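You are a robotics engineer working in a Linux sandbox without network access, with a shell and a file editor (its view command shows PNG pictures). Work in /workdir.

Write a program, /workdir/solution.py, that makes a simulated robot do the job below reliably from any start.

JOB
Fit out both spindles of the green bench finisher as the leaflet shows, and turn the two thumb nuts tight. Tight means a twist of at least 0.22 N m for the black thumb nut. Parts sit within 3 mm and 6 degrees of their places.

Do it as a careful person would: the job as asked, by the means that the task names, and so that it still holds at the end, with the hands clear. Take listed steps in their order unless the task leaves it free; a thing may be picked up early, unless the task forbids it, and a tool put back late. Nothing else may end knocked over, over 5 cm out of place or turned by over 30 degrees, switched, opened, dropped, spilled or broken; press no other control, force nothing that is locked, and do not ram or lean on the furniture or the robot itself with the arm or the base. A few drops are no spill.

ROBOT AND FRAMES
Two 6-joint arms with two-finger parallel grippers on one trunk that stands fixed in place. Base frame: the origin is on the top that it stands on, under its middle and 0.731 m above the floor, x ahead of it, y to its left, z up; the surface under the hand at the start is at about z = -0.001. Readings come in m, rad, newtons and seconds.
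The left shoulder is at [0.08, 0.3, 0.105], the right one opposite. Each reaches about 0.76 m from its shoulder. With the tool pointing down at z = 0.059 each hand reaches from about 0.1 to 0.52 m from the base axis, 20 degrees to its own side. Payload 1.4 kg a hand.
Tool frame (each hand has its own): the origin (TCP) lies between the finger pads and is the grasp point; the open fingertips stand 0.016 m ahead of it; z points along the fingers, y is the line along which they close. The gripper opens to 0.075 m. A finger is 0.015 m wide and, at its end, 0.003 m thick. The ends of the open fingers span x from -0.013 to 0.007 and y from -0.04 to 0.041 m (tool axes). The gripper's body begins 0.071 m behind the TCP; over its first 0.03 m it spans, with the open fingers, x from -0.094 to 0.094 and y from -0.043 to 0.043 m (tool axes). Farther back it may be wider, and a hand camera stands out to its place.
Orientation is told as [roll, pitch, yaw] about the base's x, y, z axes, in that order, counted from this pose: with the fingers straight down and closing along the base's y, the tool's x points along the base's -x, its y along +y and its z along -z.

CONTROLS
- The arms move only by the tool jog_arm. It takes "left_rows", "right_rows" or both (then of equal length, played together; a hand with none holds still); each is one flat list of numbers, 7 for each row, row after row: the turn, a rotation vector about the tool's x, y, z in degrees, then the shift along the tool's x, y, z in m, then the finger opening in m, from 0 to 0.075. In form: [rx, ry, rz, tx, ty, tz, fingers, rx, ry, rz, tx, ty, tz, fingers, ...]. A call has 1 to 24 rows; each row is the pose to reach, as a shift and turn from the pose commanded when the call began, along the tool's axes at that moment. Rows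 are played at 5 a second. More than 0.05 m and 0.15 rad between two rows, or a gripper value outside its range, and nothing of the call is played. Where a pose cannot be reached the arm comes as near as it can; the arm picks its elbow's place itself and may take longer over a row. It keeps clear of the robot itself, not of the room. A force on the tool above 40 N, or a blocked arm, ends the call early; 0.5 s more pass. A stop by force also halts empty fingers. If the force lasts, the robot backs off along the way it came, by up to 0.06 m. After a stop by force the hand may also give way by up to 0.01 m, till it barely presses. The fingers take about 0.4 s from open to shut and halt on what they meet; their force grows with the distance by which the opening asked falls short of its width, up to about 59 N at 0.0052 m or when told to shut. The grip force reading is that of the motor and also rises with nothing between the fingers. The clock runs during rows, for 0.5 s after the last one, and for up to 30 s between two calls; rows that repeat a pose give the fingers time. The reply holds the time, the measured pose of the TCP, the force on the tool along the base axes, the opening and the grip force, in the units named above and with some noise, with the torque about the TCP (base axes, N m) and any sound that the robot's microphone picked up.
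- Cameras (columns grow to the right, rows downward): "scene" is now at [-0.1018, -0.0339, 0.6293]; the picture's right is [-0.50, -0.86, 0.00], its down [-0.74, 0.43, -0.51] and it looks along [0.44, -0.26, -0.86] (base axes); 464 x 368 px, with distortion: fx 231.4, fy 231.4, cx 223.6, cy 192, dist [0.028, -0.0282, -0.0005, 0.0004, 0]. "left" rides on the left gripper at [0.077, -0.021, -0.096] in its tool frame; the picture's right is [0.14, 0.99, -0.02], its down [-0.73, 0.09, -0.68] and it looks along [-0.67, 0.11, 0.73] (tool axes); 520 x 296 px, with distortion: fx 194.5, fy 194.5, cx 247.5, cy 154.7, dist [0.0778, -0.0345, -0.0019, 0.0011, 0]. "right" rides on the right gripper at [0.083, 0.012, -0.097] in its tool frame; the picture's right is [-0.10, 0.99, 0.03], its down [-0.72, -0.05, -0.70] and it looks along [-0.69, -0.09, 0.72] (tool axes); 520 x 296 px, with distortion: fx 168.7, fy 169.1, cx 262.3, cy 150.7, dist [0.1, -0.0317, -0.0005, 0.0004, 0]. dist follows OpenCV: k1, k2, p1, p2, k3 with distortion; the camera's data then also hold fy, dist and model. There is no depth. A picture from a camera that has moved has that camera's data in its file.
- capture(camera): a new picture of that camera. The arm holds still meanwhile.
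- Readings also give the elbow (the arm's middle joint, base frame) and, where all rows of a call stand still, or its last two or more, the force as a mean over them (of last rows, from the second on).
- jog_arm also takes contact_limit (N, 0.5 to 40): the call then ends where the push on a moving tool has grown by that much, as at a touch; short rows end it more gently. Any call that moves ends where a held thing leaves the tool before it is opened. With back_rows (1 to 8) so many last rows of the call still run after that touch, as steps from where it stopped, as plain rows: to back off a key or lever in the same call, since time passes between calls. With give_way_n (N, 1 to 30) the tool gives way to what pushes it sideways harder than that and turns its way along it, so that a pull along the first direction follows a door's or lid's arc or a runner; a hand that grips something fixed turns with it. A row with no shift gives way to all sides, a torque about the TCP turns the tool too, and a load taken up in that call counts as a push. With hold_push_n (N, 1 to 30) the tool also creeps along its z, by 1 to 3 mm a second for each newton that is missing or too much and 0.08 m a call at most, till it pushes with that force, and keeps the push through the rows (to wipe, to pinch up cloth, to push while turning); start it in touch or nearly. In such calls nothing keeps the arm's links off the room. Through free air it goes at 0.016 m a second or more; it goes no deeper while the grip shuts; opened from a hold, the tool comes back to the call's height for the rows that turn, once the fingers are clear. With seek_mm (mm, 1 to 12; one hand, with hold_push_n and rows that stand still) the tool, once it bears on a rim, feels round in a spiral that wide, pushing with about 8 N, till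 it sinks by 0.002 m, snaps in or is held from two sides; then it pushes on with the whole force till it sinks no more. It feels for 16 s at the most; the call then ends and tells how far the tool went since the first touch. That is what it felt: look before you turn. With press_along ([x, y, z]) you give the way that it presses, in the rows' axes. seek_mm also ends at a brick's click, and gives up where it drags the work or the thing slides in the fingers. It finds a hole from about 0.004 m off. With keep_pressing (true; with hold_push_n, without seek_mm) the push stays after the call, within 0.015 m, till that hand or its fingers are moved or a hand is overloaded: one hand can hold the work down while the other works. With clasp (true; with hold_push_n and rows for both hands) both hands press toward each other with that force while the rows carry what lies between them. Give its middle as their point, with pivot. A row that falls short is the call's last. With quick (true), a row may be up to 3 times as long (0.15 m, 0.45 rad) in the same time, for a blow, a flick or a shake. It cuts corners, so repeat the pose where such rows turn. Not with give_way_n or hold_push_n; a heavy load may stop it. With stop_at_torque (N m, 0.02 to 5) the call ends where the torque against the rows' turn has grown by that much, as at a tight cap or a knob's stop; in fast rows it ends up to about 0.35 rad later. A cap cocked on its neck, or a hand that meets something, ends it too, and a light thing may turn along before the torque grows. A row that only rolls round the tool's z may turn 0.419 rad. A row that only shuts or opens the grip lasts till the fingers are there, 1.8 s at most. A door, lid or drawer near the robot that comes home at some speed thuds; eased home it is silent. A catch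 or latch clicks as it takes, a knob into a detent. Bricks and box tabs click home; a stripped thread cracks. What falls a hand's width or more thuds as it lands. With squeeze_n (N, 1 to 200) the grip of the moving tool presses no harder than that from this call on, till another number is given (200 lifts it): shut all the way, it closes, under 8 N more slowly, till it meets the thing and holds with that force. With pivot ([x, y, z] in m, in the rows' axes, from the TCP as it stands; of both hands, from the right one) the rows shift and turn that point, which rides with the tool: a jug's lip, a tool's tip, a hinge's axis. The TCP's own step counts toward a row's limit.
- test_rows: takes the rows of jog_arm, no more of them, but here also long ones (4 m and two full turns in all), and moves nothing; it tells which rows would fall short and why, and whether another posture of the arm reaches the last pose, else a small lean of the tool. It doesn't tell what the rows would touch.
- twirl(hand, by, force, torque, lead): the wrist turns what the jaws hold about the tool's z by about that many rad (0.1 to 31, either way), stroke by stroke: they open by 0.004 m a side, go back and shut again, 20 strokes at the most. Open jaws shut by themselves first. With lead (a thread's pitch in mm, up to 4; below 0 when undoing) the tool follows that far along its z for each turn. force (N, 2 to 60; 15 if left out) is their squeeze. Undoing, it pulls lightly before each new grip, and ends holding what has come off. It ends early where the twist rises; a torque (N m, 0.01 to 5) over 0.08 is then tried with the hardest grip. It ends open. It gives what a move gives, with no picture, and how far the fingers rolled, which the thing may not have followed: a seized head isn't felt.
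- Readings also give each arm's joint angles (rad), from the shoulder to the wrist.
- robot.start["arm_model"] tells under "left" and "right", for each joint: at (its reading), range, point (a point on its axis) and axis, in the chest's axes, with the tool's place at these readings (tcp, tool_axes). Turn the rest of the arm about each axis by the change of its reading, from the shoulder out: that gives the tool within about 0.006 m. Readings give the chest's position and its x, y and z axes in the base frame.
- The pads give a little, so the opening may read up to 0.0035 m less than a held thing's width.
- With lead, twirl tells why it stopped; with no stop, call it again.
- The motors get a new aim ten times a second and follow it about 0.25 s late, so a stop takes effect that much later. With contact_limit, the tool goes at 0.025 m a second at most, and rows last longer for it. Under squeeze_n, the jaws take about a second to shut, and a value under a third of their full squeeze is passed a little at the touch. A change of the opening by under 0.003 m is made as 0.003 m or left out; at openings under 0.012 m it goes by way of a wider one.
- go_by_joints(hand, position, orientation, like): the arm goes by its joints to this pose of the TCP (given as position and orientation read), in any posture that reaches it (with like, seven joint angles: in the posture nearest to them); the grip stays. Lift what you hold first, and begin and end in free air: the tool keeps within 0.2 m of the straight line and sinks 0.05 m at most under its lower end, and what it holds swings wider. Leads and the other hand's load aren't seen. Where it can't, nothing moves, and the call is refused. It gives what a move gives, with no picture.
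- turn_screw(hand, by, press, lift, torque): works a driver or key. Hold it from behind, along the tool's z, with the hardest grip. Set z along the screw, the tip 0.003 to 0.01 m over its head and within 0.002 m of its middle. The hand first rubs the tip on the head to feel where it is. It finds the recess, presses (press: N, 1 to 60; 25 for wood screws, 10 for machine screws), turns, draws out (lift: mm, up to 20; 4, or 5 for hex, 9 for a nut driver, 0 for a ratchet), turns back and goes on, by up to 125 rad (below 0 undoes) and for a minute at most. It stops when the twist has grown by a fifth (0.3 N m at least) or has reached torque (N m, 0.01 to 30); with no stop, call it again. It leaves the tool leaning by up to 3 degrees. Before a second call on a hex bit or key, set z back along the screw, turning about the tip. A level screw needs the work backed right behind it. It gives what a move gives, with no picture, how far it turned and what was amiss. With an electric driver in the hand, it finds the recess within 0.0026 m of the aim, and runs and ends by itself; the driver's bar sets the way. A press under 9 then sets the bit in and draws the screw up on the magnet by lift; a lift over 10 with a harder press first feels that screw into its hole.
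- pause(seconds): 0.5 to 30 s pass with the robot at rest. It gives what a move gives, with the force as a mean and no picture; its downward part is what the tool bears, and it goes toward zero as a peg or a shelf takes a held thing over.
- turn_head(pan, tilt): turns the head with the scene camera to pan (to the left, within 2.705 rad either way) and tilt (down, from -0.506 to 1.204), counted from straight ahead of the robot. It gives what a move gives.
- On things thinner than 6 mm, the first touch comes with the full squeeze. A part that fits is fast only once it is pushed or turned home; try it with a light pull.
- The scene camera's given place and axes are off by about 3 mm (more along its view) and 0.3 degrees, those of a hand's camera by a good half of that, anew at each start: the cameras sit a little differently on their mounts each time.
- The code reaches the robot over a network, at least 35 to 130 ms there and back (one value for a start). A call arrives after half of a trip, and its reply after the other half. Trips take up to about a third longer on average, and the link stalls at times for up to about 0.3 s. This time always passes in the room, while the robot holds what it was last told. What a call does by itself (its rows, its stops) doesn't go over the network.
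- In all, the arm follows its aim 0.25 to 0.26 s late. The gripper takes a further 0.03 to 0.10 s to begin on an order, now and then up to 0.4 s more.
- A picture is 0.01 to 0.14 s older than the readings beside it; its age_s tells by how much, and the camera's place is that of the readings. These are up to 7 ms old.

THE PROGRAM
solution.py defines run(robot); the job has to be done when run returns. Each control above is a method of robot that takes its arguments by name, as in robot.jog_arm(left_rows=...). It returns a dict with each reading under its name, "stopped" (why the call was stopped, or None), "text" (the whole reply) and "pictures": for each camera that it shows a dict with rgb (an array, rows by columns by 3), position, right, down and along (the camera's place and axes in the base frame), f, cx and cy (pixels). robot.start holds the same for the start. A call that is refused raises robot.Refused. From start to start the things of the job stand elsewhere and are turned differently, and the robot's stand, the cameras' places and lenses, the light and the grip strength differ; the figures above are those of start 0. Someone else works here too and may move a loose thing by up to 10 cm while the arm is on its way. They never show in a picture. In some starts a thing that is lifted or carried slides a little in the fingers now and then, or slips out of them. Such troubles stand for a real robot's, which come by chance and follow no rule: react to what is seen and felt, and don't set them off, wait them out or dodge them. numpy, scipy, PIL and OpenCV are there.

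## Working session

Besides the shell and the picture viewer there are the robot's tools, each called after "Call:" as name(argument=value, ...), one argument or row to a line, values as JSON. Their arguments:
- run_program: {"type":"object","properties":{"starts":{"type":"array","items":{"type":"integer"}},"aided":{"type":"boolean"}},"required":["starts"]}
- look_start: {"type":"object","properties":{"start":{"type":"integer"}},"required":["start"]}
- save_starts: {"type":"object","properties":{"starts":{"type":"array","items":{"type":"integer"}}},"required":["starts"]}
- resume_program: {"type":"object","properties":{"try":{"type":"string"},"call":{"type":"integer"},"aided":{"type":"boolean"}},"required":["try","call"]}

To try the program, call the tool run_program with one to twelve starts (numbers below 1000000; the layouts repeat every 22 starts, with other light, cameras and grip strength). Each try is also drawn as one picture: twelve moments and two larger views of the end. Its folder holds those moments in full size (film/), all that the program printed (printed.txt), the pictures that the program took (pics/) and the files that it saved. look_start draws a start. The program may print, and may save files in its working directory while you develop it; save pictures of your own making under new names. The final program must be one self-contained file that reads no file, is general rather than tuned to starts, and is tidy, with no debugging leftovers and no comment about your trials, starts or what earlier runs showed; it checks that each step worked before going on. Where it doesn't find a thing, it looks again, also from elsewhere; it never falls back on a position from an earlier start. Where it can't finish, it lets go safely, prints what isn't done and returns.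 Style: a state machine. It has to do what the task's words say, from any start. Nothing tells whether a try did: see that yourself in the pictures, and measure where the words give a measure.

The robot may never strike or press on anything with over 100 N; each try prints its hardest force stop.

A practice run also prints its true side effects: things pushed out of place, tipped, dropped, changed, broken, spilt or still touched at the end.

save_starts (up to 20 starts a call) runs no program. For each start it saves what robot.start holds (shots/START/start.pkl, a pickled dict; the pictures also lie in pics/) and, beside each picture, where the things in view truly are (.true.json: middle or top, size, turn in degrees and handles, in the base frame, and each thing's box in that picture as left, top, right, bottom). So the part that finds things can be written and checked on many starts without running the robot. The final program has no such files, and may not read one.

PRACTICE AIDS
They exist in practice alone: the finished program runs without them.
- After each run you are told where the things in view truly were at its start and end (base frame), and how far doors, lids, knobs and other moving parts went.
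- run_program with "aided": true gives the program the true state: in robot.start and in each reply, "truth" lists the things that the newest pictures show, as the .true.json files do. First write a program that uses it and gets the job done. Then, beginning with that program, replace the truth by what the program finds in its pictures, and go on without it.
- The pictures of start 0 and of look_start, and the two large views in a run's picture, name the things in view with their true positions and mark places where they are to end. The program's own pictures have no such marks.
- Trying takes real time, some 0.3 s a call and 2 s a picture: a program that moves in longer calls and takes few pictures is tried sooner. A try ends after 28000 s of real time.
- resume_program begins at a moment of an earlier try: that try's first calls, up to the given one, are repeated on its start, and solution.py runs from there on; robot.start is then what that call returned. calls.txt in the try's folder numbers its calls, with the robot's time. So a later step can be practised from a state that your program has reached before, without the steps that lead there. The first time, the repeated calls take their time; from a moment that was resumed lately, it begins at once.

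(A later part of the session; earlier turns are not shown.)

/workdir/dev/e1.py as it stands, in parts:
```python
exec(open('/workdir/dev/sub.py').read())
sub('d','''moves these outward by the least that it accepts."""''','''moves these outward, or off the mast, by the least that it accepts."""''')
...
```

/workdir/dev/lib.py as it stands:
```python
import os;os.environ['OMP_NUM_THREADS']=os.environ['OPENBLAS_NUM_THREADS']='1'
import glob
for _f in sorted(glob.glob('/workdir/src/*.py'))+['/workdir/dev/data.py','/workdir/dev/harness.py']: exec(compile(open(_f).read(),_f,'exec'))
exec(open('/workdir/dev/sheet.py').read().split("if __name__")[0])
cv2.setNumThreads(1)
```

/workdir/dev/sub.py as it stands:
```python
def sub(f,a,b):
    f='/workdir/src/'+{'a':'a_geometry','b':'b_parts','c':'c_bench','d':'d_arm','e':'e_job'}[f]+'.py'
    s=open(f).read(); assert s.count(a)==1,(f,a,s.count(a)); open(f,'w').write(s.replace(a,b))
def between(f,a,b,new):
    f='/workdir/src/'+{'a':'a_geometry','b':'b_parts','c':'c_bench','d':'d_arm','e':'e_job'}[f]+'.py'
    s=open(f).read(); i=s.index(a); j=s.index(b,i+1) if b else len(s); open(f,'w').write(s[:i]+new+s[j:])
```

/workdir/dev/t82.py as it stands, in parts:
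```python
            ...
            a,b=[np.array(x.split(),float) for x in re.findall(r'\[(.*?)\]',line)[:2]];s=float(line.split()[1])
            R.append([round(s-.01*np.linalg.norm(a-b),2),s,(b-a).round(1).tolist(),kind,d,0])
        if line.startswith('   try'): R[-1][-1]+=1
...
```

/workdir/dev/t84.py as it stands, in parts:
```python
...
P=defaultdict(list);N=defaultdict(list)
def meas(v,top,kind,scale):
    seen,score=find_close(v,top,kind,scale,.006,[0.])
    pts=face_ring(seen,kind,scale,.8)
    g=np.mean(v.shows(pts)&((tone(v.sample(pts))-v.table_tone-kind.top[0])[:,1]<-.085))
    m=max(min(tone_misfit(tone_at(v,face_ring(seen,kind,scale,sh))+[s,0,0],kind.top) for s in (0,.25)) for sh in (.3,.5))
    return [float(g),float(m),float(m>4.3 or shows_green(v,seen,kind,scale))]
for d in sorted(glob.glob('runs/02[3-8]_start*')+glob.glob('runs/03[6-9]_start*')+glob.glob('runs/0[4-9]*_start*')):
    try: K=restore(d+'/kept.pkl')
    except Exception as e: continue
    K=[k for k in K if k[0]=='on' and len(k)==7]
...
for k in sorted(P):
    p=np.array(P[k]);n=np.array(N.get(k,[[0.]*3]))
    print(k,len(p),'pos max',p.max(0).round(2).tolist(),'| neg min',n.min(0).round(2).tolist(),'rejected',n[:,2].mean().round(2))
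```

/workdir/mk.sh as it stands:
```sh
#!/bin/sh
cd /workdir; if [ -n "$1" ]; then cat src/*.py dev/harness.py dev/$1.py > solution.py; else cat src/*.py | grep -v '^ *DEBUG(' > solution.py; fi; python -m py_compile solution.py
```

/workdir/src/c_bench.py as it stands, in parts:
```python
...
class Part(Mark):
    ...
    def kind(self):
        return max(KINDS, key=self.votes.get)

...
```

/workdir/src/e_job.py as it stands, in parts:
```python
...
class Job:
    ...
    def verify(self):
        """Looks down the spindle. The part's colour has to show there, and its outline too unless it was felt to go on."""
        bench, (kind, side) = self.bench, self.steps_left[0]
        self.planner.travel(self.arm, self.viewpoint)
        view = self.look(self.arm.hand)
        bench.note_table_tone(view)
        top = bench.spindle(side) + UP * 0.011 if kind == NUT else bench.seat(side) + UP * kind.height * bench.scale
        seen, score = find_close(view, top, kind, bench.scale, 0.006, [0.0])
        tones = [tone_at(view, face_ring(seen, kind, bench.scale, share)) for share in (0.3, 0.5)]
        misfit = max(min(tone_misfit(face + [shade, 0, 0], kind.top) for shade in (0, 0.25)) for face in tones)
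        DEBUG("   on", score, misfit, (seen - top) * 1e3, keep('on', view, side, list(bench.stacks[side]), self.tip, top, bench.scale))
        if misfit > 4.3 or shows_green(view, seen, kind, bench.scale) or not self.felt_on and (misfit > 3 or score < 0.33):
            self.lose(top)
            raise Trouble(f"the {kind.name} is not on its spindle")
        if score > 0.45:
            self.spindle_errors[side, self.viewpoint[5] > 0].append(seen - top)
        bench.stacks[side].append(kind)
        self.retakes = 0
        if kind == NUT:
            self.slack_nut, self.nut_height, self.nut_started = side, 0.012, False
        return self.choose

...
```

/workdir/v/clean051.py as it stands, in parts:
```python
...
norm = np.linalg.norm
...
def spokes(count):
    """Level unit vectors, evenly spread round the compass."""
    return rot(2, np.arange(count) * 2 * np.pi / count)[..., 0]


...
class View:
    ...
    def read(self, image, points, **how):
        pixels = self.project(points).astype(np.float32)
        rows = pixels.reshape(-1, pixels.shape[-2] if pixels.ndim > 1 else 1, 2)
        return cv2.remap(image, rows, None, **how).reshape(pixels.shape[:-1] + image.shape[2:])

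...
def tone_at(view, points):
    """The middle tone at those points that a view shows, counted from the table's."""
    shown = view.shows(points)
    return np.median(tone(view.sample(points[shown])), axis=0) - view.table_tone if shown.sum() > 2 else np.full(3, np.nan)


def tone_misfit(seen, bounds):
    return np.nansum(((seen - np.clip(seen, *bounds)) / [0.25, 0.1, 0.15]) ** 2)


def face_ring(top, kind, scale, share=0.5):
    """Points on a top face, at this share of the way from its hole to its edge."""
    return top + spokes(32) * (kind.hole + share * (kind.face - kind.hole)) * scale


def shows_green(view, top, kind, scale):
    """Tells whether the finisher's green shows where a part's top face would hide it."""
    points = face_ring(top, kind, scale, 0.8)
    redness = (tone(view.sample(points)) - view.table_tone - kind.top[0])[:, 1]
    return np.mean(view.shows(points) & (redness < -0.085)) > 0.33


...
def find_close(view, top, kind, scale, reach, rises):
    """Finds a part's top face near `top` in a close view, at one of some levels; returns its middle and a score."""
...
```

View /workdir/v/t93.png

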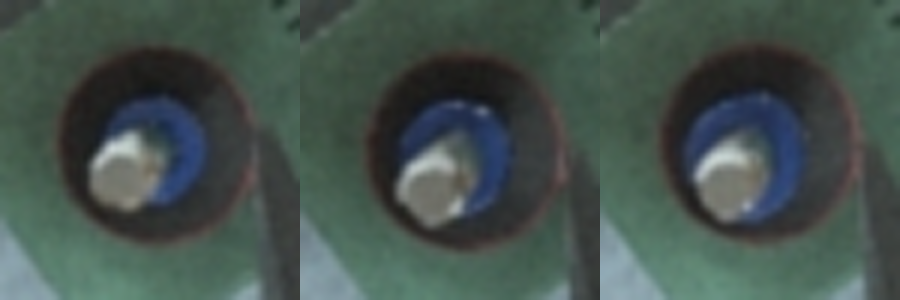

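```bash
cd /workdir; cat > dev/t94.py <<'EOF'
src=open('dev/t84.py').read()
a=src.index('def meas');b=src.index('for d in sorted')
new='''def meas(v,top,kind,scale):
    seen,score=find_close(v,top,kind,scale,.006,[0.])
    def mf(sel):
        return max(min(tone_misfit(tone_at(v,face_ring(seen,kind,scale,sh)[sel])+[s,0,0],kind.top) for s in (0,.25)) for sh in (.3,.5))
    order=np.argsort(spokes(32)@(seen-v.position))
    def mf2(sel):
        return max(min(tone_misfit(tone_at(v,face_ring(seen,kind,scale,sh)[q])+[s,0,0],kind.top) for s in (0,.25) for q in sel) for sh in (.3,.5))
    return [mf(order),mf(order[:20]),mf(order[:14]),min(mf(np.roll(np.arange(32),k)[:16]) for k in range(0,32,4)),mf2([order,order[:16]]),score]
'''
src=src[:a]+new+src[b:]
src=src.replace("n=np.array(N.get(k,[[0.]*3]))","n=np.array(N.get(k,[[0.]*6]))").replace(",'rejected',n[:,2].mean().round(2)",",'rej',(n[:,:5]>4.3).mean(0).round(2).tolist()").replace('round(2).tolist(),','round(1).tolist(),')
exec(src)
EOF
python dev/t94.py
```

```text
5013 [1.53, 0.81, 0.54, 0.09, 0.4, 0.3]
5013 [0.0, 0.0, 0.0, 0.0, 0.0, 0.45]
(0, 0, 'flange') 103 pos max [0.0, 0.0, 0.0, 0.0, 0.0, 0.8] | neg min [0.0, 0.0, 0.0, 0.0, 0.0, 0.0] rej [0.0, 0.0, 0.0, 0.0, 0.0]
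(0, 1, 'red drum') 102 pos max [0.1, 0.5, 0.8, 0.0, 0.1, 0.6] | neg min [0.0, 0.0, 0.0, 0.0, 0.0, 0.2] rej [0.0, 0.0, 0.0, 0.0, 0.0]
(0, 2, 'spacer') 101 pos max [2.2, 1.3, 3.8, 0.5, 0.8, 0.6] | neg min [6.2, 5.7, 4.9, 5.2, 5.3, 0.0] rej [1.0, 1.0, 1.0, 1.0, 1.0]
(0, 3, 'yellow drum') 101 pos max [1.7, 2.5, 2.5, 0.9, 1.7, 0.8] | neg min [0.0, 7.2, 7.2, 0.0, 0.0, 0.2] rej [0.96, 1.0, 1.0, 0.22, 0.96]
(0, 4, 'spacer') 101 pos max [2.1, 2.7, 2.9, 2.0, 2.1, 0.7] | neg min [5.5, 4.7, 4.6, 4.6, 4.6, 0.3] rej [1.0, 1.0, 1.0, 1.0, 1.0]
(0, 5, 'brass disc') 97 pos max [2.2, 3.5, 4.6, 0.8, 2.2, 0.8] | neg min [11.3, 18.9, 20.8, 4.7, 11.3, 0.3] rej [1.0, 1.0, 1.0, 1.0, 1.0]
(0, 6, 'flange') 97 pos max [1.5, 1.4, 1.4, 1.4, 1.4, 0.7] | neg min [20.3, 22.2, 22.3, 17.4, 20.3, 0.5] rej [1.0, 1.0, 1.0, 1.0, 1.0]
(0, 7, 'thumb nut') 97 pos max [1.0, 0.9, 0.8, 0.8, 0.8, 0.9] | neg min [0.0, 0.0, 0.0, 0.0, 0.0, 0.2] rej [0.0, 0.0, 0.0, 0.0, 0.0]
(1, 0, 'flange') 103 pos max [0.1, 0.0, 0.1, 0.1, 0.1, 0.8] | neg min [0.0, 0.0, 0.0, 0.0, 0.0, 0.0] rej [0.05, 0.01, 0.01, 0.0, 0.01]
(1, 1, 'black brush') 103 pos max [0.6, 0.5, 0.5, 0.4, 0.5, 0.8] | neg min [4.8, 4.5, 4.3, 4.2, 4.3, 0.4] rej [1.0, 1.0, 1.0, 0.99, 1.0]
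(1, 2, 'mop') 102 pos max [0.2, 0.2, 0.5, 0.1, 0.2, 0.9] | neg min [6.3, 3.6, 4.9, 3.0, 3.7, 0.2] rej [1.0, 0.99, 1.0, 0.97, 0.99]
(1, 3, 'spacer') 102 pos max [0.4, 1.9, 2.3, 0.2, 0.3, 0.7] | neg min [5.7, 5.8, 5.8, 5.3, 5.7, 0.1] rej [1.0, 1.0, 1.0, 1.0, 1.0]
(1, 4, 'brown brush') 103 pos max [1.1, 1.8, 13.3, 0.7, 1.1, 0.9] | neg min [5.2, 9.1, 13.8, 4.2, 5.2, 0.3] rej [1.0, 1.0, 1.0, 0.99, 1.0]
(1, 5, 'flange') 98 pos max [1.4, 1.3, 1.3, 0.8, 1.3, 0.8] | neg min [2.2, 2.4, 2.6, 1.9, 2.2, 0.2] rej [0.92, 0.94, 0.95, 0.89, 0.92]
(1, 6, 'thumb nut') 98 pos max [1.4, 1.2, 1.1, 1.2, 1.2, 0.8] | neg min [0.0, 0.0, 0.0, 0.0, 0.0, 0.3] rej [0.0, 0.0, 0.0, 0.0, 0.0]
```

```bash
cd /workdir; python - <<'EOF'
exec(open('/workdir/dev/sub.py').read())
sub('b','''def shows_green(view, top, kind, scale):''','''def face_misfit(view, top, kind, scale):
    """How badly the tone suits a part's top face on a spindle, which may shade it and hide its far side."""
    worst = 0.0
    for share in (0.3, 0.5):
        ring = face_ring(top, kind, scale, share)
        tones = [tone_at(view, points) for points in (ring, ring[np.argsort(norm(ring - view.position, axis=1))[:16]])]
        worst = max(worst, min(tone_misfit(seen + [shade, 0, 0], kind.top) for seen in tones for shade in (0, 0.25)))
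    return worst


def shows_green(view, top, kind, scale):''')
sub('e','''        tones = [tone_at(view, face_ring(seen, kind, bench.scale, share)) for share in (0.3, 0.5)]
        misfit = max(min(tone_misfit(face + [shade, 0, 0], kind.top) for shade in (0, 0.25)) for face in tones)
''','''        misfit = face_misfit(view, seen, kind, bench.scale)
''')
EOF
./mk.sh full
```

```text
(no output)
```

Call:
run_program(
  starts=[7014,7015,7001,7005],
)

```text
start 7014: the program ran to its end; ended at 1668 s after 915 calls; force stops 0; side effects: none; picture: runs/053_start7014/film.png
truly, at the start (base frame, m): steel flange middle [0.477, -0.141, -0.003], turned 118.0 degrees; red sanding drum middle [0.273, -0.266, 0.008], turned 166.0 degrees; blue spacer middle [0.228, -0.199, -0.001], turned -173.0 degrees; yellow sanding drum middle [0.524, -0.056, 0.006], turned 64.0 degrees; blue spacer middle [0.561, -0.69, -0.001], turned 25.0 degrees; brass burnishing disc middle [0.174, -0.355, 0.0], turned 92.0 degrees; steel flange middle [0.313, -0.133, -0.003], turned -88.0 degrees; steel flange middle [0.468, -0.299, -0.003], turned -76.0 degrees; black round brush middle [0.339, -0.585, 0.01], turned -76.0 degrees; white felt mop middle [0.155, -0.604, 0.002], turned -12.0 degrees; blue spacer middle [0.141, -0.053, -0.001], turned 116.0 degrees; brown round brush middle [0.228, -0.468, 0.01], turned -16.0 degrees; steel flange middle [0.443, -0.638, -0.003], turned 20.0 degrees; black thumb nut middle [0.142, -0.236, 0.001], turned 61.0 degrees; black thumb nut middle [0.104, -0.469, 0.001], turned -44.0 degrees; right black outsole middle [0.353, 0.247, 0.01], turned -9.0 degrees
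truly, at the end (base frame, m): red sanding drum middle [0.383, -0.306, 0.075], turned 150.0 degrees; blue spacer middle [0.383, -0.307, 0.098], turned 174.0 degrees; yellow sanding drum middle [0.382, -0.307, 0.12], turned -10.0 degrees; blue spacer middle [0.382, -0.306, 0.141], turned -31.0 degrees; brass burnishing disc middle [0.382, -0.306, 0.156], turned -79.0 degrees; steel flange middle [0.371, -0.449, 0.17], turned 39.0 degrees; black round brush middle [0.371, -0.449, 0.077], turned -60.0 degrees; white felt mop middle [0.371, -0.449, 0.105], turned 15.0 degrees; blue spacer middle [0.371, -0.449, 0.122], turned 17.0 degrees; brown round brush middle [0.372, -0.449, 0.147], turned 4.0 degrees; steel flange middle [0.383, -0.306, 0.169], turned -10.0 degrees; black thumb nut middle [0.371, -0.449, 0.184], turned 146.0 degrees; black thumb nut middle [0.383, -0.307, 0.183], turned -126.0 degrees; right black outsole middle [0.353, 0.247, 0.01], turned -9.0 degrees; right cork midsole middle [0.337, 0.129, -0.001], turned -5.0 degrees; left black outsole middle [0.374, 0.595, 0.01], turned -5.0 degrees
left; 0; None; !50 pick: flange is not in the fingers

start 7015: the program ran to its end; ended at 1730 s after 962 calls; force stops 0; side effects: none; picture: runs/053_start7015/film.png
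truly, at the start (base frame, m): steel flange middle [0.261, -0.125, -0.002], turned 119.0 degrees; red sanding drum middle [0.295, -0.218, 0.01], turned 117.0 degrees; blue spacer middle [0.525, 0.045, 0.001], turned -128.0 degrees; yellow sanding drum middle [0.252, -0.413, 0.007], turned 170.0 degrees; blue spacer middle [0.38, -0.005, 0.001], turned 13.0 degrees; brass burnishing disc middle [0.342, -0.532, 0.001], turned 22.0 degrees; steel flange middle [0.606, 0.01, -0.002], turned 94.0 degrees; steel flange middle [0.568, -0.487, -0.002], turned 63.0 degrees; black round brush middle [0.363, -0.432, 0.012], turned -18.0 degrees; white felt mop middle [0.182, -0.102, 0.003], turned -71.0 degrees; blue spacer middle [0.143, -0.016, 0.001], turned 1.0 degrees; brown round brush middle [0.275, -0.326, 0.012], turned -74.0 degrees; black thumb nut middle [0.182, -0.297, 0.002], turned -160.0 degrees; black thumb nut middle [0.18, -0.499, 0.002], turned -67.0 degrees; pink buckle strap middle [0.463, 0.267, 0.023], turned 1.0 degrees; pink heel cup middle [0.456, 0.347, 0.018], turned 1.0 degrees
truly, at the end (base frame, m): steel flange middle [0.391, -0.169, 0.059], turned 161.0 degrees; red sanding drum middle [0.389, -0.169, 0.081], turned 165.0 degrees; blue spacer middle [0.39, -0.168, 0.151], turned -114.0 degrees; yellow sanding drum middle [0.39, -0.169, 0.128], turned -46.0 degrees; blue spacer middle [0.39, -0.168, 0.106], turned -7.0 degrees; brass burnishing disc middle [0.39, -0.169, 0.167], turned -135.0 degrees; steel flange middle [0.39, -0.169, 0.181], turned -138.0 degrees; steel flange middle [0.392, -0.32, 0.182], turned 43.0 degrees; black round brush middle [0.392, -0.32, 0.083], turned -8.0 degrees; white felt mop middle [0.392, -0.321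, 0.113], turned 35.0 degrees; blue spacer middle [0.393, -0.32, 0.131], turned -67.0 degrees; brown round brush middle [0.392, -0.321, 0.158], turned -60.0 degrees; steel flange middle [0.393, -0.321, 0.059], turned 147.0 degrees; black thumb nut middle [0.39, -0.169, 0.196], turned -44.0 degrees; black thumb nut middle [0.392, -0.32, 0.197], turned -62.0 degrees; right black outsole middle [0.287, 0.383, 0.011], turned -1.0 degrees
left; 0; None; !188 pick: right arm was stopped in row 7 (right hand): the held thing left t; !267 pick: mop does not lie where it seemed to

start 7001: the program ran to its end; ended at 1578 s after 872 calls; force stops 0; side effects: none; picture: runs/053_start7001/film.png
truly, at the start (base frame, m): steel flange middle [0.204, -0.492, 0.004], turned -22.0 degrees; red sanding drum middle [0.076, -0.462, 0.015], turned 143.0 degrees; blue spacer middle [0.159, -0.614, 0.007], turned 35.0 degrees; yellow sanding drum middle [0.275, -0.207, 0.013], turned 172.0 degrees; blue spacer middle [0.158, -0.166, 0.007], turned -173.0 degrees; brass burnishing disc middle [0.162, -0.302, 0.007], turned 136.0 degrees; steel flange middle [0.439, -0.254, 0.004], turned 28.0 degrees; steel flange middle [0.384, -0.136, 0.004], turned 112.0 degrees; white felt mop middle [0.452, -0.059, 0.009], turned 166.0 degrees; blue spacer middle [0.086, -0.138, 0.007], turned 4.0 degrees; brown round brush middle [0.286, -0.666, 0.018], turned 89.0 degrees; steel flange middle [0.419, -0.578, 0.004], turned 173.0 degrees; black thumb nut middle [0.434, -0.366, 0.008], turned -56.0 degrees; black thumb nut middle [0.257, -0.078, 0.008], turned 113.0 degrees; pink heel cup middle [0.448, 0.207, 0.026], turned -2.0 degrees; right black outsole middle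 [0.283, 0.231, 0.017], turned -5.0 degrees
truly, at the end (base frame, m): red sanding drum middle [0.356, -0.312, 0.086], turned -23.0 degrees; blue spacer middle [0.357, -0.313, 0.11], turned 111.0 degrees; yellow sanding drum middle [0.356, -0.313, 0.132], turned 145.0 degrees; blue spacer middle [0.356, -0.312, 0.154], turned -27.0 degrees; brass burnishing disc middle [0.356, -0.312, 0.17], turned 58.0 degrees; steel flange middle [0.352, -0.461, 0.185], turned 22.0 degrees; black round brush middle [0.351, -0.462, 0.088], turned 14.0 degrees; white felt mop middle [0.351, -0.461, 0.117], turned 94.0 degrees; blue spacer middle [0.351, -0.461, 0.135], turned -76.0 degrees; brown round brush middle [0.352, -0.461, 0.161], turned 14.0 degrees; steel flange middle [0.356, -0.312, 0.184], turned -171.0 degrees; black thumb nut middle [0.356, -0.312, 0.198], turned 4.0 degrees; black thumb nut middle [0.351, -0.461, 0.199], turned -16.0 degrees; right black outsole middle [0.283, 0.231, 0.017], turned -5.0 degrees; pink heel cup middle [0.448, 0.207, 0.026], turned -2.0 degrees; left black outsole middle [0.306, 0.585, 0.017], turned -2.0 degrees
left; 0; None; !389 pick: brown brush is not in the fingers

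start 7005: the program ran to its end; ended at 1510 s after 837 calls; force stops 0; side effects: none; picture: runs/053_start7005/film.png
truly, at the start (base frame, m): steel flange middle [0.189, -0.186, 0.003], turned -1.0 degrees; red sanding drum middle [0.243, -0.114, 0.013], turned -77.0 degrees; blue spacer middle [0.493, -0.282, 0.005], turned -164.0 degrees; yellow sanding drum middle [0.164, -0.049, 0.011], turned -152.0 degrees; blue spacer middle [0.486, -0.478, 0.005], turned 72.0 degrees; brass burnishing disc middle [0.48, -0.13, 0.006], turned -95.0 degrees; steel flange middle [0.204, -0.456, 0.003], turned -111.0 degrees; steel flange middle [0.254, -0.18, 0.003], turned -151.0 degrees; black round brush middle [0.304, -0.536, 0.015], turned -70.0 degrees; white felt mop middle [0.613, -0.611, 0.008], turned 81.0 degrees; blue spacer middle [0.113, -0.458, 0.005], turned -124.0 degrees; brown round brush middle [0.278, -0.324, 0.015], turned -46.0 degrees; steel flange middle [0.562, -0.042, 0.003], turned -143.0 degrees; black thumb nut middle [0.424, -0.15, 0.007], turned -101.0 degrees; black thumb nut middle [0.461, -0.027, 0.007], turned 109.0 degrees; pink heel cup middle [0.472, 0.266, 0.024], turned 1.0 degrees
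truly, at the end (base frame, m): red sanding drum middle [0.403, -0.262, 0.076], turned -82.0 degrees; blue spacer middle [0.404, -0.262, 0.137], turned 179.0 degrees; yellow sanding drum middle [0.403, -0.262, 0.118], turned 21.0 degrees; blue spacer middle [0.405, -0.394, 0.12], turned 46.0 degrees; brass burnishing disc middle [0.403, -0.262, 0.152], turned -76.0 degrees; steel flange middle [0.404, -0.263, 0.164], turned 174.0 degrees; black round brush middle [0.405, -0.395, 0.078], turned -40.0 degrees; white felt mop middle [0.406, -0.394, 0.104], turned 64.0 degrees; blue spacer middle [0.403, -0.262, 0.098], turned -9.0 degrees; brown round brush middle [0.405, -0.395, 0.143], turned -43.0 degrees; steel flange middle [0.405, -0.395, 0.164], turned -76.0 degrees; black thumb nut middle [0.405, -0.395, 0.177], turned -68.0 degrees; black thumb nut middle [0.404, -0.262, 0.177], turned 30.0 degrees; right black outsole middle [0.275, 0.278, 0.017], turned -18.0 degrees; right cork midsole middle [0.318, 0.173, 0.005], turned 1.0 degrees; pink heel cup middle [0.472, 0.266, 0.024], turned 1.0 degrees
left; 0; None
```

```bash
cd /workdir; for s in 7014 7015 7001 7005; do echo $s; grep -o "   on [0-9.-]* [0-9.]*" runs/053_start$s/out.txt | awk '{printf "%s/%s ", $2,$3}'; echo; done; ./mk.sh; cp solution.py v/clean054.py; rm -rf src_054; cp -r src src_054; awk 'length>130' solution.py | wc -l; grep -c DEBUG solution.py; wc -l solution.py
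```

```text
7014
0.72/0.0 0.65/0.0 0.62/0.0 0.43/0.0 0.79/0.0 0.51/0.0 0.68/0.0 0.69/0.0 0.77/0.0 0.54/0.36 0.69/0.22 0.67/0.0 0.8/0.0 0.81/0.0 0.66/0.0 
7015
0.65/0.0 0.66/0.0 0.74/0.0 0.56/0.0 0.77/0.04 0.5/0.19 0.66/0.0 0.7/0.87 0.89/0.31 0.73/0.42 0.81/0.0 0.72/0.0 0.82/0.06 0.72/0.0 0.47/0.0 
7001
0.74/0.0 0.7/0.0 0.73/0.0 0.48/0.0 0.78/0.0 0.62/0.0 0.65/0.0 0.63/0.0 0.84/0.0 0.64/0.0 0.8/0.0 0.66/0.0 0.82/0.01 0.66/0.1 0.68/0.0 
7005
0.65/0.0 0.64/0.0 0.66/0.0 0.54/0.0 0.79/0.0 0.5/0.0 0.65/0.0 0.62/0.0 0.76/0.0 0.52/0.0 0.68/0.0 0.61/0.0 0.79/0.0 0.78/0.0 0.59/0.0 
0
0
2040 solution.py
```

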